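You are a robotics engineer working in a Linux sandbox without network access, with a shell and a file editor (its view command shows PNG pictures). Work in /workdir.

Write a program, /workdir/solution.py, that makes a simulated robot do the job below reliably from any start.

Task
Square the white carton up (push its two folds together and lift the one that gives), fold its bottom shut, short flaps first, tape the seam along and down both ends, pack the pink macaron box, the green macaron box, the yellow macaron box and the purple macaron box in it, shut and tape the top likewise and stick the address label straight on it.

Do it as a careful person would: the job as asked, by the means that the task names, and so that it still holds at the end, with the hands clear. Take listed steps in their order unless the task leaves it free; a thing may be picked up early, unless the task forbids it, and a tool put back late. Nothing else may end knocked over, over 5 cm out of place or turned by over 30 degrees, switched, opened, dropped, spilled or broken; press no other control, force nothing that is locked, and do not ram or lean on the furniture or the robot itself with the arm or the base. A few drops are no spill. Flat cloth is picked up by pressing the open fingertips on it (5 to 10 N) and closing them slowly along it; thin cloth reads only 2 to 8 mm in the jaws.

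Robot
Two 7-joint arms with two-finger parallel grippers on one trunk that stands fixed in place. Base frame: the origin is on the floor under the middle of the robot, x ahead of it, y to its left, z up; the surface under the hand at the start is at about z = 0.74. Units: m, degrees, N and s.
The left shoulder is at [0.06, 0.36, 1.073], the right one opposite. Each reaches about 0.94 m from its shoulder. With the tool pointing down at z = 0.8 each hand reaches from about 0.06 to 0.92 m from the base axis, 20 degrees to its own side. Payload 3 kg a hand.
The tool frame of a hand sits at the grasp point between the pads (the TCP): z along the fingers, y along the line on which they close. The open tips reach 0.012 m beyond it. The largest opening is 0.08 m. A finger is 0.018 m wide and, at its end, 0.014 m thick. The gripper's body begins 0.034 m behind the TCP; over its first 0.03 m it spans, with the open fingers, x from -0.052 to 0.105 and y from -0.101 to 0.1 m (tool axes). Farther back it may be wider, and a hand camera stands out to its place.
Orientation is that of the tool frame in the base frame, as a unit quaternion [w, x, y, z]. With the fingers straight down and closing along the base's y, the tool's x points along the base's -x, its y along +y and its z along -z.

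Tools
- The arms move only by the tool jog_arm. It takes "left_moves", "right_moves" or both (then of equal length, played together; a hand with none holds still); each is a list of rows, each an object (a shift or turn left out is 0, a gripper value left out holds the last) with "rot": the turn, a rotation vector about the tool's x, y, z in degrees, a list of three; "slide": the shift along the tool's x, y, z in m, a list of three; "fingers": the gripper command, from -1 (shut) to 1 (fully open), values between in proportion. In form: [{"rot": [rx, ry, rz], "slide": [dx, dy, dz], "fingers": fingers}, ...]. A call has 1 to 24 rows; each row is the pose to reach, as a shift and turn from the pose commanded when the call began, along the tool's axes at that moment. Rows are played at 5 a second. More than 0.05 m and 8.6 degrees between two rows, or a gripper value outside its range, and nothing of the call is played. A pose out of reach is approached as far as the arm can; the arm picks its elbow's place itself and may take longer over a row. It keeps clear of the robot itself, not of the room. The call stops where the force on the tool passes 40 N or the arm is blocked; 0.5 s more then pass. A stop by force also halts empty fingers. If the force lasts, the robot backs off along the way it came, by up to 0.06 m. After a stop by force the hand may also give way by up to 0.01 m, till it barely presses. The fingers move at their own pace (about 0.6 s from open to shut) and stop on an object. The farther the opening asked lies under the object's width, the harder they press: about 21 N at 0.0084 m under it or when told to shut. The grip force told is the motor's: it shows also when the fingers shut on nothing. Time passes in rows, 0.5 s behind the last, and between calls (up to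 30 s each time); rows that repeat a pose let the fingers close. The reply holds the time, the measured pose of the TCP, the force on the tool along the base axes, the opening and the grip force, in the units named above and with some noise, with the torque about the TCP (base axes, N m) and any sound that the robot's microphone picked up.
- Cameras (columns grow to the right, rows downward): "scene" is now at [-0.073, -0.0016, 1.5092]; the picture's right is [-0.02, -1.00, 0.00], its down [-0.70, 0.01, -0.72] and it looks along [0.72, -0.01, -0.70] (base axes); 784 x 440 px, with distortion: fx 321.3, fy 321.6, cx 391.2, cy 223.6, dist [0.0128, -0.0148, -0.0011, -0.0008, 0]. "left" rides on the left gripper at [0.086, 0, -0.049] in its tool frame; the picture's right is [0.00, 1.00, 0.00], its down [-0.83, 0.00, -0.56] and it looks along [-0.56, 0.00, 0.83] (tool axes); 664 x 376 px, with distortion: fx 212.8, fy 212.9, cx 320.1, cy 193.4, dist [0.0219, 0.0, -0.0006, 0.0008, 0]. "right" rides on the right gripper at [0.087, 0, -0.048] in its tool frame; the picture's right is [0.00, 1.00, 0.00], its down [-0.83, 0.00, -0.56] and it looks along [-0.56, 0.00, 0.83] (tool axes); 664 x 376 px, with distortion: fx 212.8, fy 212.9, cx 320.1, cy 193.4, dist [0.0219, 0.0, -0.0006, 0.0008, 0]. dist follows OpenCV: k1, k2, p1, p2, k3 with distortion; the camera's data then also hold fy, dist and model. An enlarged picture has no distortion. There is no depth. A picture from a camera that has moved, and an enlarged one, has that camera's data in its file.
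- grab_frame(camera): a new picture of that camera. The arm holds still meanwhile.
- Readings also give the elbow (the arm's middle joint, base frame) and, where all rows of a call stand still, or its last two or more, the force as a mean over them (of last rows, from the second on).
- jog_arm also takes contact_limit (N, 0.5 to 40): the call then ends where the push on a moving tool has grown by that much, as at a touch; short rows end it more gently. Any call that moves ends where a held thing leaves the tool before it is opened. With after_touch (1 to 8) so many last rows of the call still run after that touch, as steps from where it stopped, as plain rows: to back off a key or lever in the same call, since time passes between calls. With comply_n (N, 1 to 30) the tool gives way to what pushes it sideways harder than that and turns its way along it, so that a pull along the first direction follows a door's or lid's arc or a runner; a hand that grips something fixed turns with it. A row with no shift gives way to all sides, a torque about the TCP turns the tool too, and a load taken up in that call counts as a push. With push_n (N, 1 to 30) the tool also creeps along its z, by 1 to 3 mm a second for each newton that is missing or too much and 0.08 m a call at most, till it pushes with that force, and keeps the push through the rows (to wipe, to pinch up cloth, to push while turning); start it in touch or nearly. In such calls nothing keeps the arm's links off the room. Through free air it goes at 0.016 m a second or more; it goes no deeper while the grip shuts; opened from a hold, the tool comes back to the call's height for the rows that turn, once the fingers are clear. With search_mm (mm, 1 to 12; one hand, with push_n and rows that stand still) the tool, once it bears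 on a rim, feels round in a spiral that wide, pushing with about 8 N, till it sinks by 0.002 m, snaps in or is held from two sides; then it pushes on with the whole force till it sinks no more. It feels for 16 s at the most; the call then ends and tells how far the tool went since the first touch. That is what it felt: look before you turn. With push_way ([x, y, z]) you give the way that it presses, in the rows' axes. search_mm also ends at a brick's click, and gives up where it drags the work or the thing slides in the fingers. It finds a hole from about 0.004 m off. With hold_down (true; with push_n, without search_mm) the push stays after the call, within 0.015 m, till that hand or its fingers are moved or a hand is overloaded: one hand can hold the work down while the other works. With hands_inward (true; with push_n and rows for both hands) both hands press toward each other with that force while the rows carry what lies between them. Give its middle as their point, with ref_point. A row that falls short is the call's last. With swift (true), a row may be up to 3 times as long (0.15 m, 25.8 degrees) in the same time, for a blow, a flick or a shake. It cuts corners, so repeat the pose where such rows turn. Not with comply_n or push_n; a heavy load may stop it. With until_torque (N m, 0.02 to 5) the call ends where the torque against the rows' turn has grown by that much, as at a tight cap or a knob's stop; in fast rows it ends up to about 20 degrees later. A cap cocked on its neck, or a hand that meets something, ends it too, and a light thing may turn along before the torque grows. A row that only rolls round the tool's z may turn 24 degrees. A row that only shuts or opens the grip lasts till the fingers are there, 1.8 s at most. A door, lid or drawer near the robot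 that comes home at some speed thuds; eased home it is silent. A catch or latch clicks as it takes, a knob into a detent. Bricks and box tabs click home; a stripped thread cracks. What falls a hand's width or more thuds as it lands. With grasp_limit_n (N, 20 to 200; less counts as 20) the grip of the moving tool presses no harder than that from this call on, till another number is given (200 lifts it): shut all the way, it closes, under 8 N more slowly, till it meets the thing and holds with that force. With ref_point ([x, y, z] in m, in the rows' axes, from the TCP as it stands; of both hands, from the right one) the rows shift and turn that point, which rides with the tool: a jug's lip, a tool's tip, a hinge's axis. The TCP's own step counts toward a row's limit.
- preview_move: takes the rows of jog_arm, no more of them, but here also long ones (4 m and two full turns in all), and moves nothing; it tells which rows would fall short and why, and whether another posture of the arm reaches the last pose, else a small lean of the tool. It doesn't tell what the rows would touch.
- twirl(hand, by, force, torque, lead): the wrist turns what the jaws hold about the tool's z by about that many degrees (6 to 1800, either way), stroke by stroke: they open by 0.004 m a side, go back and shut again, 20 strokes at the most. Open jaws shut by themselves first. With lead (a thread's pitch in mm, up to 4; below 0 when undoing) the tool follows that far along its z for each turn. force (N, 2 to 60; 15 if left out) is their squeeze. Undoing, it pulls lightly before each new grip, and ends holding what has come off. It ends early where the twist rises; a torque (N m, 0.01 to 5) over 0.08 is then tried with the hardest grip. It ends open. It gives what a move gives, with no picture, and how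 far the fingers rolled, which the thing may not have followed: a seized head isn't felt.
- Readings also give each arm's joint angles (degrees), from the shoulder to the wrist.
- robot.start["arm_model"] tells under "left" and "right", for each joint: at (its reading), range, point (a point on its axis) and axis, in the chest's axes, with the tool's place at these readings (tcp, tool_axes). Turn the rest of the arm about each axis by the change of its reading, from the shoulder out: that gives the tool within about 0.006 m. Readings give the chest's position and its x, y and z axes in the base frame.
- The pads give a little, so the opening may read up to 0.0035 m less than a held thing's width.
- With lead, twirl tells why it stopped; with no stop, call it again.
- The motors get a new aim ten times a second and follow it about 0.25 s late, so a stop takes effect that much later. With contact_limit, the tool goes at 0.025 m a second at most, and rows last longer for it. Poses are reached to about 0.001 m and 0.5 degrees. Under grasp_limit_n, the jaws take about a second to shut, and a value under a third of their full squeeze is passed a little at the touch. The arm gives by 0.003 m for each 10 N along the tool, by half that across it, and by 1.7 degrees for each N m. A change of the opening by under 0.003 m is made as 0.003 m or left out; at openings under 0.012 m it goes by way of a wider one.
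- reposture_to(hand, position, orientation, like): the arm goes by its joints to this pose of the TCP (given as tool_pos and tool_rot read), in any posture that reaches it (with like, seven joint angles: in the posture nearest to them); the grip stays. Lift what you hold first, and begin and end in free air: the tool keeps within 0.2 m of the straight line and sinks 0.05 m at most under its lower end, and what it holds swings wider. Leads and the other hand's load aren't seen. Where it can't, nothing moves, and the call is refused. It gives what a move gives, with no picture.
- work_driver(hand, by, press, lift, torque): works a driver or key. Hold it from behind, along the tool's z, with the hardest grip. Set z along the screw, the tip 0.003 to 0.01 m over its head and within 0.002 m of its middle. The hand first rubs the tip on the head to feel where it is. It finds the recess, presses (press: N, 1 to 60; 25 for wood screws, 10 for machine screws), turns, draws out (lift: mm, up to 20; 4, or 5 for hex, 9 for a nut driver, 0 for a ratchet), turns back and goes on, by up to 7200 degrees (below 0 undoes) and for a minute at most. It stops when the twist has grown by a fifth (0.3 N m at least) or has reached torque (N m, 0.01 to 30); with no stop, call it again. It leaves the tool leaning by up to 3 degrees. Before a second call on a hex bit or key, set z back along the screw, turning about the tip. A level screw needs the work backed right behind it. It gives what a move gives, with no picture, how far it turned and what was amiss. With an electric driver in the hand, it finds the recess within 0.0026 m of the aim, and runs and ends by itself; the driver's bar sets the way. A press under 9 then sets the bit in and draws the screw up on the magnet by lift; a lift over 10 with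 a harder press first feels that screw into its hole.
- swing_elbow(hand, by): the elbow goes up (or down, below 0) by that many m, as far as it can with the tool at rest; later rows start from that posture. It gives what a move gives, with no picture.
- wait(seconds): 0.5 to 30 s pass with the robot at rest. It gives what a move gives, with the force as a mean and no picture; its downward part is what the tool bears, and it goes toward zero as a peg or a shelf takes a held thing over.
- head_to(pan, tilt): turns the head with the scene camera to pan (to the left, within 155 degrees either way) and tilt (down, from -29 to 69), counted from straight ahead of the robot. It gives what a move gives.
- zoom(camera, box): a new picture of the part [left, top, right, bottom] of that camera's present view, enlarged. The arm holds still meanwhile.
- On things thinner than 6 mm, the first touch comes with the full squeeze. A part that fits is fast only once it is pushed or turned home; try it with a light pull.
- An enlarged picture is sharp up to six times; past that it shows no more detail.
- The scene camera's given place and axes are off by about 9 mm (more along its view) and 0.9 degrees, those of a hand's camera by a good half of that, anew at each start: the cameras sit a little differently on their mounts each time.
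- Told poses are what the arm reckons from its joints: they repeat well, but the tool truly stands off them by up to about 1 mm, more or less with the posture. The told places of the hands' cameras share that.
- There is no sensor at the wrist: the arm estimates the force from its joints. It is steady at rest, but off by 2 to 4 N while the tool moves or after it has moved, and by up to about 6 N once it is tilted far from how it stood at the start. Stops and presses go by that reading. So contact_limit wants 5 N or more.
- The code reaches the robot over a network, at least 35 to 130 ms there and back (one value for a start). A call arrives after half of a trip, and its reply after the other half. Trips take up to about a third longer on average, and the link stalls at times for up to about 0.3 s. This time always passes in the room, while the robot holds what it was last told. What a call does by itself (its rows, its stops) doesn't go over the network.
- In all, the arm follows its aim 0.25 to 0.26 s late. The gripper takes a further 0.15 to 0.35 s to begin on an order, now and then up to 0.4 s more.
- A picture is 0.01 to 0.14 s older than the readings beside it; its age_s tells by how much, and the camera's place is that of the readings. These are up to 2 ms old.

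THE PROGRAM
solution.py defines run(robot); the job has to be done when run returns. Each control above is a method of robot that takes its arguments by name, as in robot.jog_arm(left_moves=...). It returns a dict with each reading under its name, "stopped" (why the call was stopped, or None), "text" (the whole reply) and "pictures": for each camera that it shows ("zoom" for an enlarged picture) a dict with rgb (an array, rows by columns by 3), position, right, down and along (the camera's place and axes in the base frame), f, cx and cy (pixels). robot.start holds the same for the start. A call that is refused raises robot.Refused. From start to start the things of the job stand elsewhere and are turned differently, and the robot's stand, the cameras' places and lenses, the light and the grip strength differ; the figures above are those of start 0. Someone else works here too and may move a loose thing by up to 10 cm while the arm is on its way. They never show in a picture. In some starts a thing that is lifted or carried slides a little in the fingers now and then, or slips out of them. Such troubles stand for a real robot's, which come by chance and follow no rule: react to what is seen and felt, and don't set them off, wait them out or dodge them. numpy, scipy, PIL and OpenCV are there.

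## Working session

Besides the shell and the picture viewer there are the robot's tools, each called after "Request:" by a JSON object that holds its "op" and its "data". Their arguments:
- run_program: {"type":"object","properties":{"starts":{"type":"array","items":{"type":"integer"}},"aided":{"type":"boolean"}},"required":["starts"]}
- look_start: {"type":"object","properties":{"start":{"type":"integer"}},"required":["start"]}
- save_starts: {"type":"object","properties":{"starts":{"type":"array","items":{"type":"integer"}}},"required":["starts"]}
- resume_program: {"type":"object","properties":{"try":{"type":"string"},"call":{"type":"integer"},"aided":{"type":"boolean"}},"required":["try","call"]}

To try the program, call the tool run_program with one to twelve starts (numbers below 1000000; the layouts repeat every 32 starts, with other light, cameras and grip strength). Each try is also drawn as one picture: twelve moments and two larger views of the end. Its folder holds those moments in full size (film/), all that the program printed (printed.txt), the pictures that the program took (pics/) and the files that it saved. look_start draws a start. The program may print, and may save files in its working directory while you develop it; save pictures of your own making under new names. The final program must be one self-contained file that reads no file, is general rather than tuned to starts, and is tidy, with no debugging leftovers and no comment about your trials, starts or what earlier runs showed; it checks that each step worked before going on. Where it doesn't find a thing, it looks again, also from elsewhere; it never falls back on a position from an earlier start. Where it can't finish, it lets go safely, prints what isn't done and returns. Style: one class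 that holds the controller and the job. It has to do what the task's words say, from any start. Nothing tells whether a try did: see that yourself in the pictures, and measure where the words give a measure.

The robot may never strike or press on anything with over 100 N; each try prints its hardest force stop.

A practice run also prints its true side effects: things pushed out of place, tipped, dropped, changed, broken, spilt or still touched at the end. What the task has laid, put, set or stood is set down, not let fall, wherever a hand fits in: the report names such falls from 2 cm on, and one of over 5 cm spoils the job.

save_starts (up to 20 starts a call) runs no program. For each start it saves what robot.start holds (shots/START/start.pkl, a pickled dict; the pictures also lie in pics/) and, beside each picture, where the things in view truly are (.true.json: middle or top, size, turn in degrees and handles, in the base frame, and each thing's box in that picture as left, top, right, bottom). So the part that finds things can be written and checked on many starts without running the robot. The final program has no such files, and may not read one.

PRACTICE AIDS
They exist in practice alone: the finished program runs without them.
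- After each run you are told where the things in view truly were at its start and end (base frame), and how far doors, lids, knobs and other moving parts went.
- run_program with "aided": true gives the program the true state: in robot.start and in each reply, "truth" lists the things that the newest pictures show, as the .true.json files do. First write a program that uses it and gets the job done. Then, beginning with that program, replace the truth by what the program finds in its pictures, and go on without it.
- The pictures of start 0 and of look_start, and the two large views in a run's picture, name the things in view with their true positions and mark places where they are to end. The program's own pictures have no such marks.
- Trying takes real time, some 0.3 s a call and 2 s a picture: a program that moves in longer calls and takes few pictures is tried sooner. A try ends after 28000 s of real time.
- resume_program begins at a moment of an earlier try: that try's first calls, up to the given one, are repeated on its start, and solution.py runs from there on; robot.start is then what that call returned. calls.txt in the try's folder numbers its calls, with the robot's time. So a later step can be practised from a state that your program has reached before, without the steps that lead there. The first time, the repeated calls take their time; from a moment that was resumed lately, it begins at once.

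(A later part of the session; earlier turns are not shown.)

```bash
cd /workdir/dev; sed -n 1,330p job.py
```

```text
    # ------------------------------------------------------------------ squaring the carton up

    @property
    def along(self):
        return heading(self.yaw)

    @property
    def across(self):
        return heading(self.yaw + 90)

    def on_carton(self, along=0.0, across=0.0, level=0.0):
        return self.centre + self.along * along + self.across * across + Z * level

    def feeder(self):
        centre, yaw = self.things['label']
        return outline(centre + heading(yaw) * 0.026, yaw, (0.06, 0.06))

    def clutter(self, but=None):
        """Outline points of all that lies round the carton."""
        rings = [self.feeder()] + [outline(*self.things[name], BOX[:2] / 2) for name in self.unpacked if name != but]
        centre, yaw = self.things['gun']
        for middle, half in ((vec(0.036, 0.0075, 0), (0.05, 0.055)), (vec(-0.08, -0.0165, 0), (0.075, 0.012)),
                             (vec(0.11, -0.03, 0), (0.045, 0.033))):
            rings.append(outline(centre + turn(Z, yaw) @ middle, yaw, half))
        return np.vstack(rings)

    def plan_slide(self):
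        """Poses (centre, yaw) that take the flat carton to a place with room for a hand at each fold."""
        start, start_yaw = self.things['flat']
        clutter, half = self.clutter(), (HEIGHT / 2 + FLAP, (LENGTH + WIDTH) / 2)
        best = None
        for y in np.arange(-0.06, 0.13, 0.01):
            for yaw in (-12, -6, 0, 6, 12):
                goal = vec(max(self.table_edge + 0.06, 0.46), y, 0)
                room = min(rectangle_gap(clutter, goal, yaw, (0.045, half[1])), 0.045)
                for early_turn, early_shift in ((0.5, 0.5), (1, 0.5), (0, 0.5), (0.5, 0), (0.5, 1), (1, 1), (0, 0)):
                    middle = vec((start[0] + goal[0]) / 2, start[1] + (y - start[1]) * early_shift, 0)
                    way = np.array([[*start, start_yaw], [*middle, start_yaw + (yaw - start_yaw) * early_turn], [*goal, yaw]])
                    poses = [a + (b - a) * part for a, b in zip(way, way[1:]) for part in (0.25, 0.5, 0.75, 1)]
                    gap = min(0.02, *(rectangle_gap(clutter, pose[:3], pose[3], half) for pose in poses))
                    merit = gap + room - 0.05 * abs(y - 0.03) - 0.0003 * abs(yaw)
                    if best is None or merit > best[0] + 1e-6:
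                        best = merit, [(pose[:3], pose[3]) for pose in poses]
        return best[1]

    def slide_flat_carton(self):
        """Draws the flat carton into the clear under the fingertips of both hands."""
        def fingertips(centre, yaw, lift):
            return [(centre + heading(yaw + 90) * SIDE[hand] * 0.108 + Z * (TABLE + level + lift),
                     leaning(heading(yaw + 90) * SIDE[hand], 0), 0.025) for hand, level in zip(HANDS, (0.020, 0.0225))]

        for attempt in range(4):
            way = self.plan_slide()
            centre, yaw = self.things['flat']
            if np.linalg.norm(way[-1][0] - centre) < 0.015 and abs(way[-1][1] - yaw) < 8:
                return
            self.move_both([fingertips(centre, yaw, 0.2), fingertips(centre, yaw, 0.08)])
            if self.has_moved('flat', HANDS, CAMERAS):
                continue
            press = -0.0005 * attempt
            self.move_both([fingertips(centre, yaw, 0.015)], speed=0.1)
            self.move_both([fingertips(centre, yaw, press)], speed=0.04)
            self.move_both([fingertips(*pose, press) for pose in way], speed=0.08, spin=20)
            self.move_both([fingertips(*way[-1], 0.06)])
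            self.park()
            self.things['flat'] = way[-1]
            self.find_thing('flat')
            if np.linalg.norm(way[-1][0] - self.things['flat'][0]) < 0.015:
                return
        self.require(False, 'the flat carton would not slide into the clear')

    @staticmethod
    def at_folds(left_fold, right_fold, leans=(0, 0), pitch=0):
        """Poses that lay the sides of the parted fingers against the carton's two folds."""
        diagonal = unit((left_fold - right_fold) * [1, 1, 0])
        poses = []
        for hand, fold, lean in zip(HANDS, (left_fold, right_fold), leans):
            axes = turn(diagonal, pitch) @ leaning(diagonal * SIDE[hand], lean)
            poses.append((fold - axes @ vec(-FINGER, 0, 0.007), axes, 0.025))
        return poses

    def holding_folds(self, middle, diagonal, corner, pitch):
        """Poses that hold the carton by its folds with its walls opened to the given corner angle."""
        span = np.sqrt(LENGTH ** 2 + WIDTH ** 2 + 2 * LENGTH * WIDTH * cos(corner)) + 0.004
        steepest = np.degrees(np.arctan2(LENGTH * sin(corner), WIDTH + LENGTH * cos(corner)))
        lean = max(np.interp(corner, [60, 90], [12, 25]), 0.29 * pitch)
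        return self.at_folds(middle + diagonal * span / 2, middle - diagonal * span / 2, (max(lean, steepest - 42), lean), pitch)

    def open_and_stand(self):
        """Pushes the folds together, lifts the left one, bends the creases and stands the carton bottom up."""
        centre, yaw = self.things['flat']
        diagonal, half = heading(yaw + 90), (LENGTH + WIDTH) / 2
        middle = centre - heading(yaw) * 0.022 + Z * (TABLE + 0.007)

        def beside(gap, lift=0.0):
            return self.at_folds(middle + diagonal * (half + gap) + Z * lift, middle - diagonal * (half + gap) + Z * lift)

        self.move_both([beside(0.012, 0.2), beside(0.012, 0.08)])
        if self.has_moved('flat', HANDS, CAMERAS):
            return False
        self.move_both([beside(0.012, 0.02)], speed=0.1)
        self.move_both([beside(0.012)], speed=0.05)
        pivot = middle - diagonal * (half - 0.009) - Z * 0.002
        self.move_both([self.at_folds(middle + diagonal * (half - 0.009), pivot)], speed=0.02)
        self.move_both([self.at_folds(pivot + (diagonal * cos(angle) + Z * sin(angle)) * (2 * half - 0.018), pivot)
                        for angle in (1, 2, 3, 4, 6, 8, 10, 13, 16)], speed=0.04)
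        raised = middle * [1, 1, 0] + Z * (TABLE + 0.22)
        self.move_both([self.holding_folds(raised, diagonal, corner, 0) for corner in (45, 60, 75, 90)], speed=0.08)
        place = vec(min(self.table_edge + 0.11, 0.575), centre[1], raised[2])
        self.move_both([self.holding_folds(raised + (place - raised) * part, heading(yaw * (1 - part) + 90), 90, 90 * part)
                        for part in np.arange(1, 7) / 6], speed=0.08, spin=25)
        self.move_both([self.holding_folds(place, Y, corner, 90) for corner in (100, 110, 118, 124)], speed=0.04, hold=4)
        standing = place * [1, 1, 0] + Z * (TABLE + 0.16)
        self.move_both([self.holding_folds(place, Y, 114, 90), self.holding_folds(place, Y, 105, 90),
                        self.holding_folds(standing, Y, 105, 90)], speed=0.05)
        self.move_both([self.holding_folds(standing, Y, corner, 90) for corner in (90, 75, 55)], speed=0.05)
        self.move_both([self.holding_folds(standing + Z * 0.16, Y, 45, 90), self.holding_folds(standing + Z * 0.24, Y, 20, 25)])
        self.centre, self.yaw = place * [1, 1, 0], 56
        return True

    def free_depth(self, rim):
        """How far back there is room at the height of the carton's rim, since what stands behind leans away."""
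        return self.table_back + 0.5 * (rim - RIM_UPRIGHT)

    def work_place(self, rim):
        return vec(max(self.table_edge + 0.09, min(0.58, self.free_depth(rim) - 0.315)), 0.02, 0)

    def square_up(self):
        self.survey()
        self.arrange_boxes()
        for _ in range(3):
            self.slide_flat_carton()
            stood = self.open_and_stand()
            self.park()
            if stood and self.find_carton(0, 0):
                return
            self.find_thing('flat')
        self.require(False, 'the carton did not open and stand')

    # ------------------------------------------------------------------ flaps

    def at_flap(self, hand, kind, angle, inward, lean, reach=0.06, lift=0.0):
        """A pose with both fingertips on a flap, to push it inward or outward.

        The angle is 0 for an upright flap and 90 for a shut one. The right hand works the right long flap
        and the far short one; there its camera is turned away from what stands behind the carton.
        """
        outward = (self.across if kind == 'long' else -self.along) * SIDE[hand]
        hinge = self.centre + (outward * SIDE_HINGE + Z * self.rim if kind == 'long'
                               else outward * END_HINGE + Z * (self.rim - CARD))
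        side = 1 if inward else -1
        to_edge, normal = Z * cos(angle) - outward * sin(angle), side * (outward * cos(angle) + Z * sin(angle))
        axes = leaning(outward, lean)
        if side * (angle + lean) >= 0:
            position = hinge + to_edge * reach + normal * (0.002 + FINGER * abs(axes[:, 0] @ normal)) - axes[:, 2] * TIP
        else:
            position = hinge + to_edge * FLAP + normal * 0.002 - axes @ vec(-side * FINGER, 0, TIP - FLAP + reach)
        if kind == 'short' and hand == RIGHT:
            axes = axes @ turn(Z, 180)
        return position + Z * lift, axes, 0.07

    def at_flaps(self, *arguments, **options):
        return [self.at_flap(hand, *arguments, **options) for hand in HANDS]

    def circling(self, *bearings):
        """Waypoints over the flaps, from the short ones (bearing 0) round to the long ones (90)."""
        pairs = []
        for bearing in bearings:
            outward, middle = heading(self.yaw + 180 - bearing), self.on_carton(level=self.rim + 0.125)
            pairs.append([(middle + outward * 0.16, leaning(outward, 0), 0.07),
                          (middle - outward * 0.16, leaning(heading(self.yaw + 180 + bearing), 0), 0.07)])
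        return pairs

    def reach_inside(self, kind):
        self.move_both([self.at_flaps(kind, 11, False, 14, lift=0.06)])
        self.move_both([self.at_flaps(kind, 11, False, 14), self.at_flaps(kind, -20, False, 12)], speed=0.1)

    def spread(self, kind, angle, seconds=0):
        """Bends a pair of flaps outward from within, so that they stay out of the way."""
        self.move_both([self.at_flaps(kind, step, False, 5) for step in np.linspace(-35, angle, 5)], speed=0.09, hold=seconds)
        back = [self.at_flaps(kind, step, False, 5) for step in np.linspace(angle + 15, -35, 3)]
        self.move_both(back + [self.at_flaps(kind, -35, False, 5, lift=0.07)], speed=0.14)

    def carry(self, place, *grip):
        """Slides the carton to a place between two hands that bear on its long flaps."""
        start, start_yaw, way = self.centre, self.yaw, []
        for part in np.arange(1, 7) / 6:
            self.centre, self.yaw = start + (place - start) * part, start_yaw + (WORK_YAW - start_yaw) * part
            way.append(self.at_flaps('long', *grip))
        self.move_both(way, speed=0.08, spin=25)

    def carry_from_within(self, place):
        middle = self.on_carton(level=self.rim + 0.135)
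        self.move_both([[(middle + heading(bearing) * SIDE[hand] * 0.16, leaning(heading(bearing) * SIDE[hand], 0), 0.07) for hand in HANDS]
                        for bearing in np.linspace(90, self.yaw + 90, 4)[1:]])
        self.reach_inside('long')
        self.carry(place, -20, False, 12)

    def crease_short_flaps(self, start):
        """Folds both short flaps well past shut, since they spring back."""
        self.move_both(self.circling(90, 60, 30) + [self.at_flaps('short', start, True, 5, lift=0.07)])
        self.move_both([self.at_flaps('short', start, True, 5)], speed=0.15)
        self.move_both([self.at_flaps('short', angle, True, np.clip(angle / 4, 5, 23), np.interp(angle, [60, 110], [0.055, 0.048]))
                        for angle in np.linspace(start, 125, 15)[1:]], speed=0.08)
        self.call('wait', seconds=8)
        self.move_both([self.at_flaps('short', 90, True, 23, 0.055, lift) for lift in (0, 0.1)], speed=0.14)
        self.move_both(self.circling(10, 35, 60, 90))

    def shut_long_flap(self, hand):
        def pushing(angle):
            return self.at_flap(hand, 'long', angle, True, 10 + 0.28 * max(angle, 0), np.interp(angle, [0, 50, 90], [0.075, 0.048, 0.042]))

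        self.move_one(hand, *map(pushing, (-30, -15, 0)), speed=0.1)
        self.move_one(hand, *map(pushing, np.arange(7.5, 91, 7.5)), speed=0.07)
        self.move_one(hand, self.shifted(hand, -Z * 0.0025))

    def shut_long_flaps(self):
        """The left hand keeps both short flaps down while the first long flap comes over them."""
        self.move_both([self.at_flaps('long', -70, True, 10, lift=0.08)])
        self.move_both([self.at_flaps('long', -70, True, 10)], speed=0.15)
        self.move_both([self.at_flaps('long', angle, True, 10) for angle in (-55, -45, -30, -15, 2)], speed=0.1, hold=0.6)
        self.carry(self.work_place(self.rim), 2, True, 10)
        self.move_both([self.at_flaps('long', angle, True, 10) for angle in (-15, -30, -40)], speed=0.12)
        self.park()
        self.require(self.find_carton(73, -13), 'the short flaps did not stay down')
        outside = {hand: [self.at_flap(hand, 'long', -40, True, 10, lift=lift) for lift in (0.07, 0)] for hand in HANDS}
        over, above, down = [(self.on_carton(0, 0.05, self.rim + level), leaning(self.across, 0), 0.08)
                             for level in (0.117, 0.057, 0.0045)]
        self.move([over, above], outside[RIGHT])
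        self.move_one(LEFT, down, speed=0.05)
        self.shut_long_flap(RIGHT)
        self.move_one(LEFT, over, *outside[LEFT])
        self.shut_long_flap(LEFT)
        self.call('wait', seconds=6)
        self.move_both([self.at_flaps('long', 70, True, 30, 0.045), self.at_flaps('long', 45, True, 25, 0.05),
                        self.at_flaps('long', 45, True, 20, 0.05, lift=0.05)], speed=0.12)
        self.park()
        self.require(self.find_carton(89, 52), 'the long flaps do not lie over the short ones')

    def fold_bottom(self):
        self.carry_from_within(self.work_place(self.rim))
        self.spread('long', -80)
        self.crease_short_flaps(-20)
        self.shut_long_flaps()

    def fold_top(self):
        self.crease_short_flaps(-75)
        self.shut_long_flaps()

    # ------------------------------------------------------------------ tape

    def take_gun(self):
        """Grips the gun by its handle, close to the roll, where its weight pries least."""
        point, tool = vec(-0.039, HANDLE_MIDDLE[1], 0.004), leaning(-X, -14)

        def over_handle(lift):
            centre, yaw = self.things['gun']
            return centre + turn(Z, yaw) @ point + Z * (GUN_LEVEL + lift), turn(Z, yaw) @ tool, 0.06

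        for _ in range(5):
            self.move_one(RIGHT, over_handle(0.3), over_handle(0.11))
            if self.has_moved('gun', [RIGHT]):
                continue
            self.move_one(RIGHT, over_handle(0.045))
            if self.move_one(RIGHT, over_handle(0), speed=0.06, may_stop=True) and self.take_hold(RIGHT, (point, tool), 'red', HANDLE_MIDDLE, HANDLE, 200):
                return
            self.set_fingers(RIGHT, 0.06, hold=0.4)
            self.park(RIGHT)
            self.find_thing('gun')
        self.require(False, 'the tape gun could not be gripped')

    def bring_gun(self):
        """Fetches the gun and holds it nose down over the far end of the seam."""
        home = None
        for _ in range(3):
            self.take_gun()
            self.held['home'] = home = home or self.held['home']
            try:
                self.move_one(RIGHT, self.shifted(RIGHT, Z * 0.035), speed=0.05)
                self.move_one(RIGHT, self.shifted(RIGHT, Z * 0.19), speed=0.11, gently=True)
                self.move_one(RIGHT, self.roller_at(END_HINGE, 0.07, 10, -0.15), self.roller_at(END_HINGE + 0.027, 0.05, 10),
                              speed=0.125, spin=38, gently=True)
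                return self.allow_for_slip()
            except RuntimeError:
                if self.still_holds():
                    raise
            self.park(RIGHT)
            self.find_thing('gun')
        self.require(False, 'the tape gun keeps slipping out')

    def roller_at(self, along, height, tilt, across=0.0):
        """The right hand's pose with the gun's roller at a place over the seam; at tilt 0 its nose points down."""
        gun_axes = turn(self.across, tilt) @ np.column_stack([-Z, self.along, -self.across])
        return self.holding(self.on_carton(along, across, self.rim + CARD / 2 + height) - gun_axes @ GUN_ROLLER, gun_axes)

    def hold_seam(self):
        """The left hand presses both long flaps shut, a finger on each, near the end where the tape will finish."""
        axes, top = turn(self.across, -20) @ leaning(-self.along, 0), self.rim + CARD / 2
        self.move_one(LEFT, (self.on_carton(-0.09, 0.1, top + 0.16), leaning(self.across - self.along, 0), 0.05),
                      (self.on_carton(-0.08, 0, top + 0.12), axes), (self.on_carton(-0.075, 0, top + 0.067), axes))
        self.move_one(LEFT, (self.on_carton(-0.075, 0, top + 0.011), axes), speed=0.05)

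    def hold_beside_seam(self):
        axes, top = leaning(self.across, 40), self.rim + CARD / 2
        self.move_one(LEFT, self.shifted(LEFT, Z * 0.05),
                      (self.on_carton(-0.1, 0.15, top + 0.12), leaning(self.across - self.along, 0), 0.07),
                      (self.on_carton(0, 0.16, top + 0.09), axes), (self.on_carton(0, 0.06, top + 0.03), axes))
        self.move_one(LEFT, (self.on_carton(0, 0.06, top + 0.0095), axes), speed=0.03)

    def roll_tape(self, *way, speed=0.035):
        """Runs the roller along (along, height, tilt) places; tells whether tape was heard to come off the roll."""
        self.sounds = []
        self.move_one(RIGHT, *(self.roller_at(*place) for place in way), speed=speed, spin=20)
        return self.heard('rip')

    def feel_for_carton(self, place, way, force):
        """Steps the roller on from a free place till it presses with a force or begins to pry the grip; tells where."""
        place, outward, snug, felt = vec(*place), -(self.along * way[0] + Z * way[1]), self.opening(RIGHT), []
        self.roll_tape(place)
        for _ in range(20):
            place[:2] += 0.0015 * vec(*way)
            self.roll_tape(place, speed=0.02)
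            felt.append(self.force(RIGHT) @ outward)
            if felt[-1] - np.median(felt[:3]) > force or self.opening(RIGHT) > snug + 0.0004:
                return place
        self.require(False, 'the roller does not meet the carton')

    def tape_end(self, side, start, finish, tilt):
        """Presses the roller on an end wall and rolls it from one height to another, till tape has run there."""
```

```bash
cd /workdir/dev; sed -n 330,660p job.py
```

```text
        """Presses the roller on an end wall and rolls it from one height to another, till tape has run there."""
        clear = side * (END_HINGE + CARD / 2 + ROLLER_RADIUS + 0.01)
        for extra in (0, 0.002, 0.004):
            wall = self.feel_for_carton((clear, start, tilt), (-side, 0), 5.5)[0] - side * extra
            if self.roll_tape((wall, start, tilt), (wall, finish, tilt), speed=0.025):
                return wall
            self.roll_tape((clear, finish, tilt))
        self.require(False, 'the tape did not take on the end wall')

    def round_corner(self, side, angles, tilts):
        """Carries the roller round an end of the seam, clear of it; angle 0 is on the wall and 90 on top."""
        radius = ROLLER_RADIUS + 0.007
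        self.roll_tape(*[(side * (END_HINGE + CARD / 2 + radius * cos(angle)), radius * sin(angle) - 0.002 * cos(angle), tilt)
                         for angle, tilt in zip(np.linspace(*angles, 5), np.linspace(*tilts, 5))])

    def tape_seam(self):
        """Lays one strip up the far end, along the seam and down the near end, and cuts it there.

        On the walls the gun points as straight at them as there is room for: a side load on its nose pries the grip open.
        """
        end, near_tilt = END_HINGE + CARD / 2, -86
        self.hold_seam()
        self.find_carton(90, 90, [RIGHT])
        far_tilt = np.interp(self.free_depth(self.rim) - self.centre[0], [0.29, 0.312], [50, 60])
        self.bring_gun()
        self.move_one(RIGHT, self.roller_at(end + 0.027, 0.01, far_tilt), self.roller_at(end + 0.023, -TAIL, far_tilt), speed=0.08, spin=30)
        self.tape_end(1, -TAIL, -0.004, far_tilt)
        self.round_corner(1, (0, 90), (far_tilt, 5))
        self.allow_for_slip()
        low = self.feel_for_carton((end - 0.006, ROLLER_RADIUS + 0.007, 3), (0, -1), 8)[1]
        self.require(self.roll_tape((0.03, low, -5)), 'no tape ran along the seam')
        self.hold_beside_seam()
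        self.require(self.roll_tape((-0.09, low + 0.0005, -12), (0.003 - end, low + 0.0015, -18), speed=0.04), 'no tape ran along the seam')
        self.round_corner(-1, (90, 0), (-20, near_tilt))
        self.cut_tape(self.tape_end(-1, -0.008, -TAIL, near_tilt))
        self.move_one(RIGHT, self.roller_at(-end - 0.04, -TAIL, -40), self.roller_at(-end - 0.05, 0.04, -20), speed=0.1)
        self.move_one(RIGHT, self.roller_at(-0.05, 0.08, 0, -0.1))
        self.put_down(*self.held['home'], 0.25)
        self.move_one(LEFT, self.shifted(LEFT, Z * 0.06 + self.across * 0.06))
        self.park()
        self.require(self.find_carton(90, 90) and self.seam_is_taped(), 'the tape does not hold the seam')

    def cut_tape(self, wall):
        """Rocks the gun forward, with its roller on the near wall, till the blade has gone through the tape."""
        for attempt in range(3):
            if attempt:
                wall = self.feel_for_carton((wall - 0.008, -TAIL, -52), (1, 0), 1.5 + attempt)[0] + 0.002
            for tilt in (-55, -47, -43, -40, -37, -34):
                self.roll_tape((wall - 0.002, -TAIL, tilt))
                if self.heard('snap'):
                    return
        self.require(False, 'the tape was not cut')

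    # ------------------------------------------------------------------ packing

    def turn_upright(self):
        """Squeezes the long walls between both hands and rolls the carton over on to its taped bottom."""
        def squeezing(level, roll, lean, gap=-0.004):
            poses = []
            for hand in HANDS:
                outward, camera = self.across * SIDE[hand], turn(self.across, roll) @ -Z
                axes = tool_axes(-outward * cos(lean) - camera * sin(lean), camera)
                reach = SIDE_HINGE + CARD / 2 + gap + FINGER * abs(sin(lean))
                poses.append((self.centre + Z * level + outward * reach - axes[:, 2] * TIP, axes, 0.08))
            return poses

        start, carried, finish = RIM_BOTTOM_UP - 0.0865, TABLE + 0.21, TABLE + 0.0875
        self.move_both([squeezing(TABLE + 0.33, 0, -60, 0.1), squeezing(TABLE + 0.26, 0, -38, 0.03), squeezing(start, 0, -38, 0.015)])
        self.move_both([squeezing(start, 0, -38)], speed=0.04)
        self.move_both([squeezing(carried, 0, -20)] + [squeezing(carried, roll, lean) for roll, lean in ((45, -5), (90, 0), (135, 5), (180, 20))]
                       + [squeezing(finish + 0.015, 180, 25)], speed=0.1)
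        self.move_both([squeezing(finish - 0.001, 180, 25)], speed=0.03)
        self.rim = RIM_UPRIGHT
        self.move_both([squeezing(finish, 180, 25, 0.02), squeezing(TABLE + 0.26, 180, 25, 0.05), squeezing(TABLE + 0.3, 90, 0, 0.1)])
        self.park()
        self.require(self.find_carton(0, 0), 'the carton does not stand on its bottom')

    def spread_top(self):
        self.carry_from_within(self.packing_place())
        self.spread('long', -88, 3)
        self.move_both(self.circling(90, 60, 30, 10))
        self.reach_inside('short')
        self.spread('short', -100, 4)
        self.move_both(self.circling(10, 35, 60, 90))
        self.park()
        self.require(self.find_carton(-56, -46), 'the top flaps did not stay open')

    @staticmethod
    def box_grasp(depth):
        """Where the hand takes a box, in the box's own frame: near its top, leaning so that the camera rides high."""
        return vec(-0.008, 0, BOX[2] / 2 - depth), leaning(X, -14)

    def shoulder(self, hand):
        return vec(*self.readings['chest position']) + vec(0.06, 0.36 * SIDE[hand], 0)

    def overreach(self, hand, pose):
        """By how much a pose lies beyond what the arm reaches in comfort."""
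        return np.linalg.norm(pose[0] - pose[1][:, 2] * 0.21 - self.shoulder(hand)) - 0.79

    def hovering(self, hand, pose, lift):
        """A pose above another, drawn in towards the shoulder as far as the arm needs."""
        position, axes, opening = pose
        position = position + Z * lift
        back = unit((self.shoulder(hand) - position) * [1, 1, 0])
        return position + back * max(0, self.overreach(hand, (position, axes)) + 0.01), axes, opening

    def box_grip(self, centre, yaw, depth=0.002, rolls=(0, -7, 7)):
        """The hand and pose that suit a box on the table best. A roll adds reach, or lifts the hand over the feeder."""
        hand, (point, tool) = LEFT if centre[1] > 0.04 else RIGHT, self.box_grasp(depth)
        by_feeder = rectangle_gap(self.feeder(), centre, yaw, (0.06, 0.1)) < 0.01
        grips = []
        for bearing in (wrap(yaw * SIDE[hand] - 90, 180) + 90 + flip for flip in (0, -180, 180)):
            for roll in rolls:
                box_axes = turn(Z, bearing * SIDE[hand]) @ turn(X, roll)
                pose = centre + Z * (TABLE + BOX[2] / 2) + box_axes @ point, box_axes @ tool, 0.066 if abs(roll) < 10 else 0.08
                too_low = by_feeder and roll * ((self.feeder().mean(axis=0) - centre) @ box_axes[:, 1]) <= 0
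                cost = 1000 * max(0, self.overreach(hand, pose)) + 10 * too_low + 0.2 * abs(roll) + 0.01 * abs(bearing - 110)
                if -25 < bearing < 205:
                    grips.append((cost, pose))
        return hand, min(grips, key=lambda grip: grip[0])[1]

    def room_to_grip(self, centre, yaw, place):
        """The gap between a hand on a box and the spread flaps of a carton at the given place."""
        body = outline(centre, yaw, (0.09, 0.1))
        return min(rectangle_gap(body, place, WORK_YAW, half) for half in ((0.115, 0.15), (0.19, 0.08)))

    def packing_place(self):
        """Where the open carton stands clear of everything and leaves the most room to pick the boxes up."""
        def merit(place):
            rooms = [min(0.03, self.room_to_grip(*self.things[name], place)) for name in self.unpacked]
            footing = rectangle_gap(self.clutter(), place, WORK_YAW, (END_HINGE, SIDE_HINGE))
            return sum(rooms) + 4 * min(footing, 0.025) - 0.05 * np.linalg.norm(place - middle)

        middle = self.work_place(RIM_UPRIGHT)
        return max((middle + Y * shift for shift in np.arange(-0.12, 0.021, 0.01)), key=merit)

    def take_box(self, name, depth=0.002, rolls=(0, -7, 7)):
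        """Grips a box and lifts it off the table."""
        for _ in range(6):
            hand, pose = self.box_grip(*self.things[name], depth, rolls)
            sideways = (self.park_pose(hand)[1] + pose[1])[:, 0] + Y * SIDE[hand] * 0.3
            self.move_one(hand, self.hovering(hand, (pose[0], tool_axes(pose[1][:, 2], sideways), pose[2]), 0.27),
                          self.hovering(hand, pose, 0.2), self.hovering(hand, pose, 0.1))
            if not self.has_moved(name, [hand]):
                pose = self.box_grip(*self.things[name], depth, rolls)[1]
                self.move_one(hand, (pose[0] + Z * 0.03, *pose[1:]))
                self.move_one(hand, pose, contact_limit=10, may_stop=True)
                if self.aim[hand][0][2] < pose[0][2] + 0.006 and self.take_hold(hand, self.box_grasp(depth), name, np.zeros(3), BOX, 25):
                    self.move_one(hand, self.shifted(hand, Z * 0.03), speed=0.1, may_stop=True)
                    if self.still_holds():
                        return
                self.set_fingers(hand, pose[2])
            self.park(hand)
        self.require(False, f'the {name} box could not be gripped')

    def carry_box(self, name, deliver, *grip):
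        """Takes a box and delivers it; tells whether it stayed in the fingers."""
        self.take_box(name, *grip)
        hand = self.held['hand']
        try:
            deliver(hand)
        except RuntimeError:
            if self.still_holds():
                raise
            return False
        finally:
            if not self.held:
                self.park(hand)
        return True

    def is_handy(self, centre, yaw, place):
        return self.overreach(*self.box_grip(centre, yaw)) < 0.003 and self.room_to_grip(centre, yaw, place) > 0

    def bring_box_near(self, name, place):
        """Moves a box that lies too far off, or in the way of the flaps, to a free spot."""
        centre, yaw = self.things[name]
        side = SIDE[self.box_grip(centre, yaw)[0]]
        clutter = self.clutter(but=name)
        spots = [vec(x, y * side, 0) for x in np.arange(self.table_edge + 0.09, 0.8, 0.02) for y in np.arange(0.24, 0.5, 0.02)]
        spots = [spot for spot in spots if self.is_handy(spot, yaw, place) and self.room_to_grip(spot, yaw, place) > 0.02]
        self.require(spots, f'there is no free spot for the {name} box')
        spot = max(spots, key=lambda spot: min(0.045, rectangle_gap(clutter, spot, yaw, BOX[:2] / 2)) - 0.02 * np.linalg.norm(spot - centre))

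        def deliver(hand):
            self.move_one(hand, self.hovering(hand, self.shifted(hand, 0), 0.07), speed=0.12)
            self.put_down(spot + Z * (TABLE + BOX[2] / 2), self.held['home'][1], 0.1)

        if self.carry_box(name, deliver, 0.007, (0, -7, 7, -15, 15, -22, 22, -28, 28)):
            self.things[name] = spot, yaw
        self.find_thing(name)

    def arrange_boxes(self):
        place = self.packing_place()
        for name in self.unpacked * 3:
            if not self.is_handy(*self.things[name], place):
                self.bring_box_near(name, place)

    def lower_into_carton(self, hand, slot, roll):
        """Sets the held box across the carton. The hand rolls so that its body dips inside and clears the end wall."""
        def inside(lift):
            outward = self.along * np.sign(slot)
            rolled = turn(np.cross(outward, Z), roll)
            low_edge = self.on_carton(slot, 0, TABLE + 2 * CARD + 0.004 + lift) - outward * (BOX[1] / 2 + 0.006 * (lift > 0.02))
            return self.holding(low_edge + rolled @ (outward * BOX[1] + Z * BOX[2]) / 2, rolled @ turn(Z, self.yaw + 90 * SIDE[hand]))

        self.move_one(hand, self.hovering(hand, self.shifted(hand, 0), inside(0.21)[0][2] - self.aim[hand][0][2]))
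        for _ in range(3):
            self.move_one(hand, inside(0.21))
            self.allow_for_slip()
            self.move_one(hand, inside(0.15), speed=0.12)
            self.move_one(hand, inside(0.03), inside(0.016), inside(0), contact_limit=8, may_stop=True)
            self.require(self.still_holds(), 'a box slipped out of the fingers')
            if self.aim[hand][0][2] < inside(0.015)[0][2]:
                break
        self.require(self.aim[hand][0][2] < inside(0.055)[0][2], 'a box does not go into the carton')
        self.release(BOX[1] + 0.009, 0.025)

    def pack_box(self, name, slot, roll):
        for _ in range(4):
            self.carry_box(name, lambda hand: self.lower_into_carton(hand, slot, roll))
            self.require(self.find_carton(-56, -46), 'the carton is no longer open')
            if self.box_is_inside(name):
                return self.unpacked.remove(name)
            self.find_thing(name)
        self.require(False, f'the {name} box is not in the carton')

    def pack(self):
        self.spread_top()
        for name, (slot, roll) in zip(BOXES, ((0.088, 25), (-0.088, 25), (0.04, 19), (-0.04, 16))):
            self.pack_box(name, slot, roll)

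    # ------------------------------------------------------------------ label

    @staticmethod
    def pinching(hinge, forward, slope, opening=None):
        """The left hand's pose with a corner of the pads on the label's near third, which slopes up from its hinge."""
        to_hinge, left = forward * cos(slope) - Z * sin(slope), np.cross(Z, forward)
        axes = tool_axes(to_hinge * cos(50) - left * sin(50), -left * cos(50) - to_hinge * sin(50))
        return hinge - to_hinge * 0.037, axes, opening

    def take_label(self):
        """Pinches the end of the label that stands out over the feeder and peels it off."""
        for _ in range(4):
            centre, yaw = self.things['label']
            forward = heading(yaw)
            hinge = centre - forward * LABEL_LENGTH / 6 + Z * (LABEL_LEVEL - 0.001)
            self.move_one(LEFT, (hinge - forward * 0.1 + Z * 0.25, leaning(-forward, 0), 0.05),
                          self.pinching(hinge - forward * 0.06 + Z * 0.15, forward, 45))
            if self.has_moved('label', [LEFT], ['scene', RIGHT]):
                continue
            self.move_one(LEFT, self.pinching(hinge - forward * 0.04, forward, 32), speed=0.12)
            self.move_one(LEFT, self.pinching(hinge, forward, 32), speed=0.05)
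            self.set_fingers(LEFT, 0, hold=0.6, grasp_limit_n=200)
            self.move_one(LEFT, self.pinching(hinge - forward * 0.07 + Z * 0.1, forward, 40), speed=0.04)
            self.move_one(LEFT, self.shifted(LEFT, Z * 0.06))
            if not self.sight('label', ['scene', RIGHT], 0.6):
                return
            self.set_fingers(LEFT, 0.05)
        self.require(False, 'the label did not come off the feeder')

    def pressing(self, along, across, lift):
        """The right hand's pose with its shut fingertips on the carton's top."""
        axes = leaning(-self.across, 35)
        return self.on_carton(along, across, self.rim + CARD / 2 + FINGER * sin(35) + lift) - axes[:, 2] * TIP, axes, 0.0

    def stick_label(self):
        """Lays the label far end first on the left half of the top, and presses it down from there."""
        third, top, lane = LABEL_LENGTH / 3, self.rim + CARD / 2, LABEL_WIDTH / 2 - 0.003
        self.take_label()
        shown = self.on_carton(0, 0.12, top + 0.13)
        self.move_one(LEFT, self.pinching(shown - self.along * 0.015 + Z * 0.005, self.along, 15))
        twist = self.find_stripe(self.views_of(shown, (0.1, 0.1), ['scene', RIGHT], shown[2] + 0.03), shown)
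        self.require(twist is not None, 'the label is not in the fingers')
        far_end, forward = self.on_carton(LABEL_LENGTH / 2, lane, top), heading(self.yaw - twist)

        def laying(rise, slope, lift=0.0):
            return self.pinching(far_end + 2 * third * (Z * sin(rise) - self.along * cos(rise)) + Z * lift, forward, slope)

        self.move_one(LEFT, laying(50, 40, 0.03))
        self.move_one(LEFT, laying(50, 40, -0.001), speed=0.04)
        self.move_one(LEFT, laying(35, 45), laying(20, 55), laying(10, 62), laying(3, 66), speed=0.04, spin=15)
        self.move_one(RIGHT, self.pressing(third, -0.08, 0.1), self.pressing(third, lane - 0.015, 0.015))
        self.move_one(RIGHT, self.pressing(third, lane - 0.015, -0.003), speed=0.03)
        self.set_fingers(LEFT, 0.02, hold=0.4)
        self.move_one(LEFT, self.shifted(LEFT, Z * 0.015 - self.along * 0.045), speed=0.025)
        self.move_one(LEFT, self.shifted(LEFT, Z * 0.1 + self.across * 0.1))
        self.park(LEFT)
        for along in (0, -third):
            self.move_one(RIGHT, self.shifted(RIGHT, Z * 0.025), self.pressing(along, lane, 0.022), speed=0.1)
            self.move_one(RIGHT, self.pressing(along, lane, -0.003), speed=0.04, hold=0.4)
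        self.move_one(RIGHT, self.shifted(RIGHT, Z * 0.03), speed=0.05)
        self.park()
        self.require(self.find_carton(90, 90), 'the parcel is not to be seen')
        twist = self.find_stripe(self.carton_views, self.on_carton(0, lane, top))
        self.require(twist is not None and abs(twist) < 8, 'the label does not lie straight on the carton')

    # ------------------------------------------------------------------ the whole job

    def let_go(self):
        """Leaves off safely: what is held goes back to its place and the hands go clear."""
        try:
            if self.still_holds():
                hand = self.held['hand']
                self.move_one(hand, self.hovering(hand, self.shifted(hand, 0), 0.15), speed=0.05, may_stop=True)
                self.put_down(*self.held['home'], 0.25)
            self.park()
        except (RuntimeError, self.robot.Refused) as trouble:
            print('The hands could not go clear:', trouble)

    def steps(self):
        return [('square the carton up', self.square_up), ('fold its bottom shut', self.fold_bottom),
                ('tape the bottom', self.tape_seam), ('turn the carton upright', self.turn_upright),
                ('pack the boxes', self.pack), ('fold the top shut', self.fold_top),
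                ('tape the top', self.tape_seam), ('stick the label on', self.stick_label)]

    def run(self):
        steps = self.steps()
        for index, (_, step) in enumerate(steps):
            try:
                step()
            except (RuntimeError, self.robot.Refused) as trouble:
                self.let_go()
                print(f'Stopped because {trouble}. Not done:', '; '.join(name for name, _ in steps[index:]))
                return
        print('The carton is packed, taped and labelled.')


def run(robot):
    Packer(robot).run()
```

```bash
cd /workdir/dev; cat see.py find.py
```

```text
    # ------------------------------------------------------------------ cameras

    def set_up_cameras(self):
        """Notes how each camera is said to sit: on its hand's tool frame, or in the base frame."""
        self.mounts, self.corrections = {}, {camera: np.zeros(6) for camera in CAMERAS}
        for camera in CAMERAS:
            self.note_mount(camera, self.robot.start['pictures'][camera])

    def note_mount(self, camera, view):
        origin, base = self.carrier(camera)
        axes = np.column_stack([view['right'], view['down'], view['along']])
        self.mounts[camera] = dict(place=base.T @ (view['position'] - origin), axes=base.T @ axes, f=view['f'],
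                                   middle=vec(view['cx'], view['cy']), size=vec(*view['rgb'].shape[1::-1]))

    def carrier(self, camera):
        return self.measured(camera) if camera in HANDS else (np.zeros(3), np.eye(3))

    def picture(self, camera, points=None):
        """An undistorted picture, enlarged on the given points."""
        mount, (origin, base) = self.mounts[camera], self.carrier(camera)
        low, high = np.zeros(2), mount['size']
        if points is not None:
            local = ((points - origin) @ base - mount['place']) @ mount['axes']
            pixels = mount['f'] * local[:, :2] / np.maximum(local[:, 2:], 0.01) + mount['middle']
            low = np.clip(pixels.min(axis=0), 0, mount['size'] - 60)
            high = np.clip(pixels.max(axis=0), low + 60, mount['size'])
        view = self.call('zoom', camera=camera, box=[int(edge) for edge in (*low, *high)])['pictures']['zoom']
        return dict(view, camera=camera, tones=tones(view['rgb']))

    def eye(self, view):
        """Where the camera truly was, and its axes."""
        correction, axes = self.corrections[view['camera']], np.column_stack([view['right'], view['down'], view['along']])
        return view['position'] + axes @ correction[:3], axes @ Rotation.from_rotvec(np.radians(correction[3:])).as_matrix()

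    def project(self, view, points):
        position, axes = self.eye(view)
        local = (points - position) @ axes
        return view['f'] * local[..., :2] / np.maximum(local[..., 2:], 0.005) + (view['cx'], view['cy'])

    def colour_at(self, view, colour, points):
        return np.nan_to_num(likeness(sample(view['tones'], self.project(view, points)), colour))

    def search(self, model, colour, state, views, shifts, yaws, step, fill=0.0):
        """The state, among shifts and yaws, whose outline best parts a colour from its surroundings."""
        maps = []
        for view in views:
            pixel = np.linalg.norm(model(state)[0][0] - view['position']) / view['f']
            size = 2 * int(min(fill / pixel, 120) / 2) + 1
            filled = cv2.morphologyEx(likeness(view['tones'], colour), cv2.MORPH_CLOSE, np.ones((size, size), np.uint8))
            maps.append(cv2.GaussianBlur(filled, (0, 0), 0.3 * step / pixel))
        best = -np.inf, state
        for yaw in yaws:
            turned = vec(*state[:2], yaw, *state[3:])
            solid, contrasts = model(turned), []
            for view, colour_map in zip(views, maps):
                owners, spots, _, outward = contour(solid, self.eye(view)[0], 0.015)
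                points = on_blocks(solid, owners, spots) + shifts[:, None]
                inside, outside = (sample(colour_map, self.project(view, points + outward * side * 0.7 * step)) for side in (-1, 1))
                contrasts.append(np.nan_to_num(inside - outside))
            scores = np.hstack(contrasts).mean(axis=1)
            if scores.max() > best[0]:
                turned[:2] += shifts[scores.argmax(), :2]
                best = scores.max(), turned
        return best[1]

    def match_edges(self, solid, colour, view, reach):
        """For each outline sample in view, the strongest edge within reach that has the colour on its inner side."""
        position = self.eye(view)[0]
        owners, spots, runs, outward = contour(solid, position, 0.006)
        points = on_blocks(solid, owners, spots)
        pixels = self.project(view, points)
        tangents = self.project(view, points + runs * 0.001) - pixels
        tangents /= np.linalg.norm(tangents, axis=1, keepdims=True)
        normals = tangents[:, ::-1] * (1, -1)
        scale = np.sum((self.project(view, points + outward * 0.001) - pixels) * normals, axis=1) / 0.001
        normals, scale = normals * np.sign(scale)[:, None], np.abs(scale)
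        shown = np.isfinite(sample(view['tones'], pixels)[:, 0])
        if not shown.any():
            return None
        owners, spots, pixels, tangents, normals, scale = (part[shown] for part in (owners, spots, pixels, tangents, normals, scale))
        width = np.maximum(reach * scale, 2)[:, None]
        steps = np.arange(-int(width.max()) - 4, int(width.max()) + 4.1, 0.5)
        lines = pixels[:, None] + normals[:, None] * steps[:, None]
        profiles = np.mean([sample(view['tones'], lines + tangents[:, None] * aside) for aside in (-3, -1.5, 0, 1.5, 3)], axis=0)
        alike, inner, outer = likeness(profiles, colour), profiles[:, 3:-7], profiles[:, 7:-3]
        change = np.hypot(np.linalg.norm((outer - inner)[..., :2], axis=2), (outer - inner)[..., 2] / (outer + inner)[..., 2])
        strength, steps = np.nan_to_num(change * alike[:, :-10] * (1 - 0.5 * alike[:, 10:])), steps[5:-5]
        peaks = np.zeros_like(strength)
        peaks[:, 1:-1] = strength[:, 1:-1] * (change[:, 1:-1] >= np.maximum(change[:, :-2], change[:, 2:]))
        best = (np.minimum(peaks, 0.3) * np.exp(-(steps / width) ** 2) * (np.abs(steps) <= width)).argmax(axis=1)
        weights = np.clip(peaks[np.arange(len(best)), best] / 0.1 - 0.15, 0, 1) * (best > 0)
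        return dict(view=view, owners=owners, spots=spots, normals=normals / scale[:, None], weights=weights,
                    found=pixels + normals * steps[best, None])

    def misfits(self, solid, match):
        """How far, in metres, the outline lies from the edges that were matched to it."""
        pixels = self.project(match['view'], on_blocks(solid, match['owners'], match['spots']))
        return np.sum((pixels - match['found']) * match['normals'], axis=1)

    def fit(self, model, colour, guess, spread, views, reaches=(0.012, 0.006, 0.003, 0.002)):
        """Refines a state on the pictures' edges; also tells what share of the outline they bear out."""
        state, share = vec(*guess), 0.0
        for reach in reaches:
            matches = [match for view in views if (match := self.match_edges(model(state), colour, view, reach))]
            if not matches:
                return state, 0.0

            def residuals(deviations):
                solid = model(guess + deviations * spread)
                misfit = np.concatenate([self.misfits(solid, match) for match in matches]) / (0.25 * reach)
                return np.concatenate([weights * np.sign(misfit) * np.sqrt(np.log1p(misfit ** 2)), deviations])

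            weights = np.concatenate([match['weights'] for match in matches])
            state = guess + spread * least_squares(residuals, (state - guess) / spread, method='lm', ftol=1e-4, xtol=1e-4).x
            solid = model(state)
            share = np.mean(weights * (np.abs(np.concatenate([self.misfits(solid, match) for match in matches])) < 0.0015))
        return state, share

    def locate(self, look, views, guess, reach, spread=()):
        """The state of a thing within reach of a guess, and the share of its outline that the pictures bear out."""
        model, colour, yaws, fill = look
        state = self.search(model, colour, guess, views, grid(*reach, 0.01), yaws, 0.012, fill)
        state = self.search(model, colour, state, views, grid(0.02, 0.02, 0.004), state[2] + np.arange(-9, 10, 3), 0.005, fill)
        return self.fit(model, colour, state, vec(0.02, 0.02, 10, *spread), views, (0.01, 0.006, 0.003, 0.002))

    def views_of(self, centre, reach, cameras, top=TABLE + 0.08):
        ring = outline(centre * [1, 1, 0], 0, reach)
        return [self.picture(camera, np.vstack([ring + Z * TABLE, ring + Z * top])) for camera in cameras]

    # ------------------------------------------------------------------ finding things

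    @staticmethod
    def lookout(hand, x, y, height, bearing):
        return vec(x, y, TABLE + height), leaning(heading(bearing * SIDE[hand]), 0), 0.08

    def note_thing(self, name, state):
        self.things[name] = vec(*state[:2], 0), state[2]

    def scan_table(self, names):
        """Searches the whole table for things: from the head and with the parked hands, from several places if need be."""
        hands = [hand for hand in HANDS if np.linalg.norm(self.aim[hand][0] - self.park_pose(hand)[0]) < 0.02]
        for x, y, bearing in ((0.55, 0.38, 160), (0.68, 0.3, 100), (0.62, 0.45, 60)):
            views = {hand: self.views_of(vec(0.68, 0.33 * SIDE[hand], 0), (0.27, 0.38), ['scene']) for hand in HANDS}
            if hands:
                self.move(**{hand: [self.lookout(hand, x, y * SIDE[hand], 0.38, bearing)] for hand in hands})
                for hand in hands:
                    views[hand].append(self.picture(hand))
                self.park(*hands)
            for name in list(names):
                finds = [self.locate(LOOKS[name], views[hand], vec(0.68, lane * SIDE[hand], 0), (0.25, 0.17))
                         for hand in HANDS for lane in (0.16, 0.48)]
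                state, share = max(finds, key=lambda find: find[1])
                if share > 0.55:
                    self.note_thing(name, state)
                    names.remove(name)
            if not names:
                return
        self.require(False, 'these things are not to be seen: ' + ', '.join(names))

    def sight(self, name, cameras, least):
        """Looks for a thing round its last place, and notes where it is if enough of it shows."""
        centre = self.things[name][0]
        views = self.views_of(centre, (0.22, 0.3) if name == 'flat' else (0.2, 0.2), cameras)
        state, share = self.locate(LOOKS[name], views, centre, (0.12, 0.12))
        if share > least:
            self.note_thing(name, state)
        return share > least

    def find_thing(self, name):
        if not self.sight(name, ['scene'], 0.7):
            self.scan_table([name])

    def has_moved(self, name, hands, cameras=None):
        """Looks at a thing once more just before the hands go down to it."""
        centre, yaw = self.things[name]
        if not self.sight(name, cameras or hands, 0.45):
            self.park(*hands)
            self.scan_table([name])
            return True
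        return np.linalg.norm(self.things[name][0] - centre) > 0.015 or abs(wrap(self.things[name][1] - yaw, 180)) > 8

    def calibrate(self):
        """Learns how the three cameras truly sit, from views of the flat carton; tells whether these agree."""
        def model(state):
            self.corrections = dict(zip(CAMERAS, state[3:].reshape(3, 6)))
            return flat_solid(state)

        centre, yaw = self.things['flat']
        views = self.views_of(centre, (0.2, 0.25), CAMERAS)
        for ahead, aside, height, bearing in ((0.055, 0.2, 0.33, 40), (-0.13, 0.15, 0.33, 160), (-0.03, 0.13, 0.15, 110)):
            self.move(**{hand: [self.lookout(hand, centre[0] + ahead, centre[1] + aside * SIDE[hand], height, bearing)] for hand in HANDS})
            views += self.views_of(centre, (0.2, 0.25), HANDS)
        self.park()
        spread = np.concatenate([(0.05, 0.05, 10), np.repeat([0.007, 0.7, 0.004, 0.4, 0.004, 0.4], 3)])
        state, share = self.fit(model, 'white', vec(*centre[:2], yaw, *np.zeros(18)), spread, views, (0.025, 0.015, 0.008, 0.004, 0.002, 0.002))
        self.note_thing('flat', state)
        return share > 0.6 and not self.has_moved('flat', HANDS, ['scene'])

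    def measure_table(self):
        """Notes where the table's top begins, and how far it is bare behind the middle."""
        view, = self.views_of(vec(0.65, 0, 0), (0.35, 0.3), ['scene'])
        depths = np.arange(0.33, 1, 0.004)
        points = np.array([[(x, y, TABLE) for y in np.arange(-0.12, 0.16, 0.01)] for x in depths])
        lit = np.median(sample(view['tones'], self.project(view, points))[..., 2], axis=1) > 0.8
        bare = self.colour_at(view, 'wood', points).mean(axis=1) > 0.75
        self.require(lit.any() and bare.any(), 'the table is not to be seen')
        self.table_edge, self.table_back = depths[lit].min(), depths[bare].max()

    def survey(self):
        self.park()
        self.call('head_to', pan=0, tilt=47)
        self.note_mount('scene', self.call('grab_frame', camera='scene')['pictures']['scene'])
        self.things['flat'] = vec(0.65, 0, 0), 0
        self.find_thing('flat')
        self.require(any(self.calibrate() for _ in range(3)), 'the cameras do not agree on the flat carton')
        self.measure_table()
        self.scan_table(['gun', 'label', *BOXES])

    def find_carton(self, short, long, cameras=CAMERAS):
        """Finds the standing carton; tells whether it is there with its short and long flaps at about these angles."""
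        flaps = vec(short, short, long, long)
        look = lambda state: carton_solid(state, self.rim), 'white', self.yaw + np.arange(-24, 25, 8), 0
        self.carton_views = self.views_of(self.centre, (0.22, 0.22), cameras, self.rim + FLAP)
        finds = [self.locate(look, self.carton_views, vec(*self.centre[:2], self.yaw, 0, *flaps), (reach, reach), (3, 10, 10, 10, 10))
                 for reach in (0.02, 0.12)]
        state, share = max(finds, key=lambda find: find[1])
        if share < 0.38:
            return False
        self.centre, self.yaw = vec(*state[:2], 0), state[2]
        return np.abs(state[4:] - flaps).max() < 22

    def colour_share(self, views, colour, points):
        return np.max([self.colour_at(view, colour, np.array(points)) for view in views], axis=0).mean()

    def seam_is_taped(self):
        top = [self.on_carton(along, across, self.rim + CARD / 2) for along in np.linspace(-0.1, 0.1, 21) for across in (-0.01, 0.01)]
        end = [self.on_carton(-END_HINGE - CARD / 2, across, self.rim - down) for down in (0.012, 0.02, 0.028) for across in (-0.01, 0.01)]
        return all(self.colour_share(self.carton_views, 'tape', points) > 0.7 for points in (top, end))

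    def box_is_inside(self, name):
        lids = [self.on_carton(along, across, TABLE + 2 * CARD + BOX[2]) for along, across, _ in grid(LENGTH / 2, WIDTH / 2, 0.003)]
        return self.colour_share(self.carton_views, name, lids) > 0.025

    def find_stripe(self, views, place):
        """The yaw, against the carton's, of a label near a place, judged by its red stripe; None if it does not show."""
        def stripe(state):
            return set_down(state, [((0, 0, place[2] - TABLE), 0, (*STRIPE, 0))])

        state, share = self.locate((stripe, 'red', self.yaw + np.arange(-40, 41, 8), 0.008), views, place, (0.06, 0.06))
        return state[2] - self.yaw if share > 0.3 else None

    # ------------------------------------------------------------------ holding things

    def take_hold(self, hand, grasp, colour, middle, size, squeeze):
        """Shuts the fingers on a coloured block of a thing, with the hand at a grasp (point, axes) in the thing's own frame."""
        self.set_fingers(hand, 0, grasp_limit_n=squeeze)
        if abs(self.opening(hand) - size[1]) > 0.011:
            return False
        (position, axes), (point, tool) = self.aim[hand], grasp
        level = turn(Z, azimuth(axes @ tool.T @ X))
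        self.held = dict(hand=hand, pose=(-tool.T @ point, tool.T), home=(position - level @ point, level),
                         colour=colour, middle=middle, size=size)
        return True

    def seen_in_fingers(self):
        """The held thing's shift and turn in the tool frame, as the hand's camera shows them, and the share of it that shows."""
        held = self.held
        (position, axes), views = self.measured(held['hand']), [self.picture(held['hand'])]

        def block(state):
            centre, own_axes = displaced(held['pose'], state)
            return [(position + axes @ (centre + own_axes @ held['middle']), axes @ own_axes, held['size'] / 2)]

        return max((self.fit(block, held['colour'], vec(0, 0, 0, 0, pitch, 0), vec(1e-5, 0.002, 0.01, 1, 10, 1), views,
                             (0.012, 0.008, 0.005, 0.003, 0.002, 0.001)) for pitch in (0, -16, 16)), key=lambda find: find[1])

    def still_holds(self):
        if self.held and self.opening(self.held['hand']) < self.held['size'][1] / 2:
            self.held = None
        return self.held is not None

    def allow_for_slip(self):
        """Follows the held thing if it has slid or swung between the pads."""
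        self.require(self.still_holds(), 'a held thing slipped out of the fingers')
        state, share = self.seen_in_fingers()
        if share > 0.4 and (abs(state[2]) > 0.005 or abs(state[4]) > 4.5):
            self.held['pose'] = displaced(self.held['pose'], state * (0, 0, 1, 0, 1, 0))

    def holding(self, centre, own_axes):
        """The hand's pose that puts the held thing at a pose."""
        offset, axes_in_tool = self.held['pose']
        axes = own_axes @ axes_in_tool.T
        return centre - axes @ offset, axes, None

    def release(self, opening, back):
        hand = self.held['hand']
        self.set_fingers(hand, opening, hold=0.4)
        self.held = None
        self.move_one(hand, self.shifted(hand, -back * self.aim[hand][1][:, 2]), speed=0.06)

    def put_down(self, centre, own_axes, lift):
        """Carries the held thing over a place on the table, and lowers it till it stands."""
        hand = self.held['hand']
        self.move_one(hand, *(self.hovering(hand, self.holding(centre, own_axes), height) for height in (lift, 0.09)),
                      speed=0.14, spin=35, gently=True)
        self.allow_for_slip()
        self.move_one(hand, self.holding(centre + Z * 0.015, own_axes), speed=0.05)
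        self.move_one(hand, self.holding(centre - Z * 0.002, own_axes), contact_limit=8, may_stop=True)
        self.release(self.held['size'][1] + 0.03, 0.05)
```

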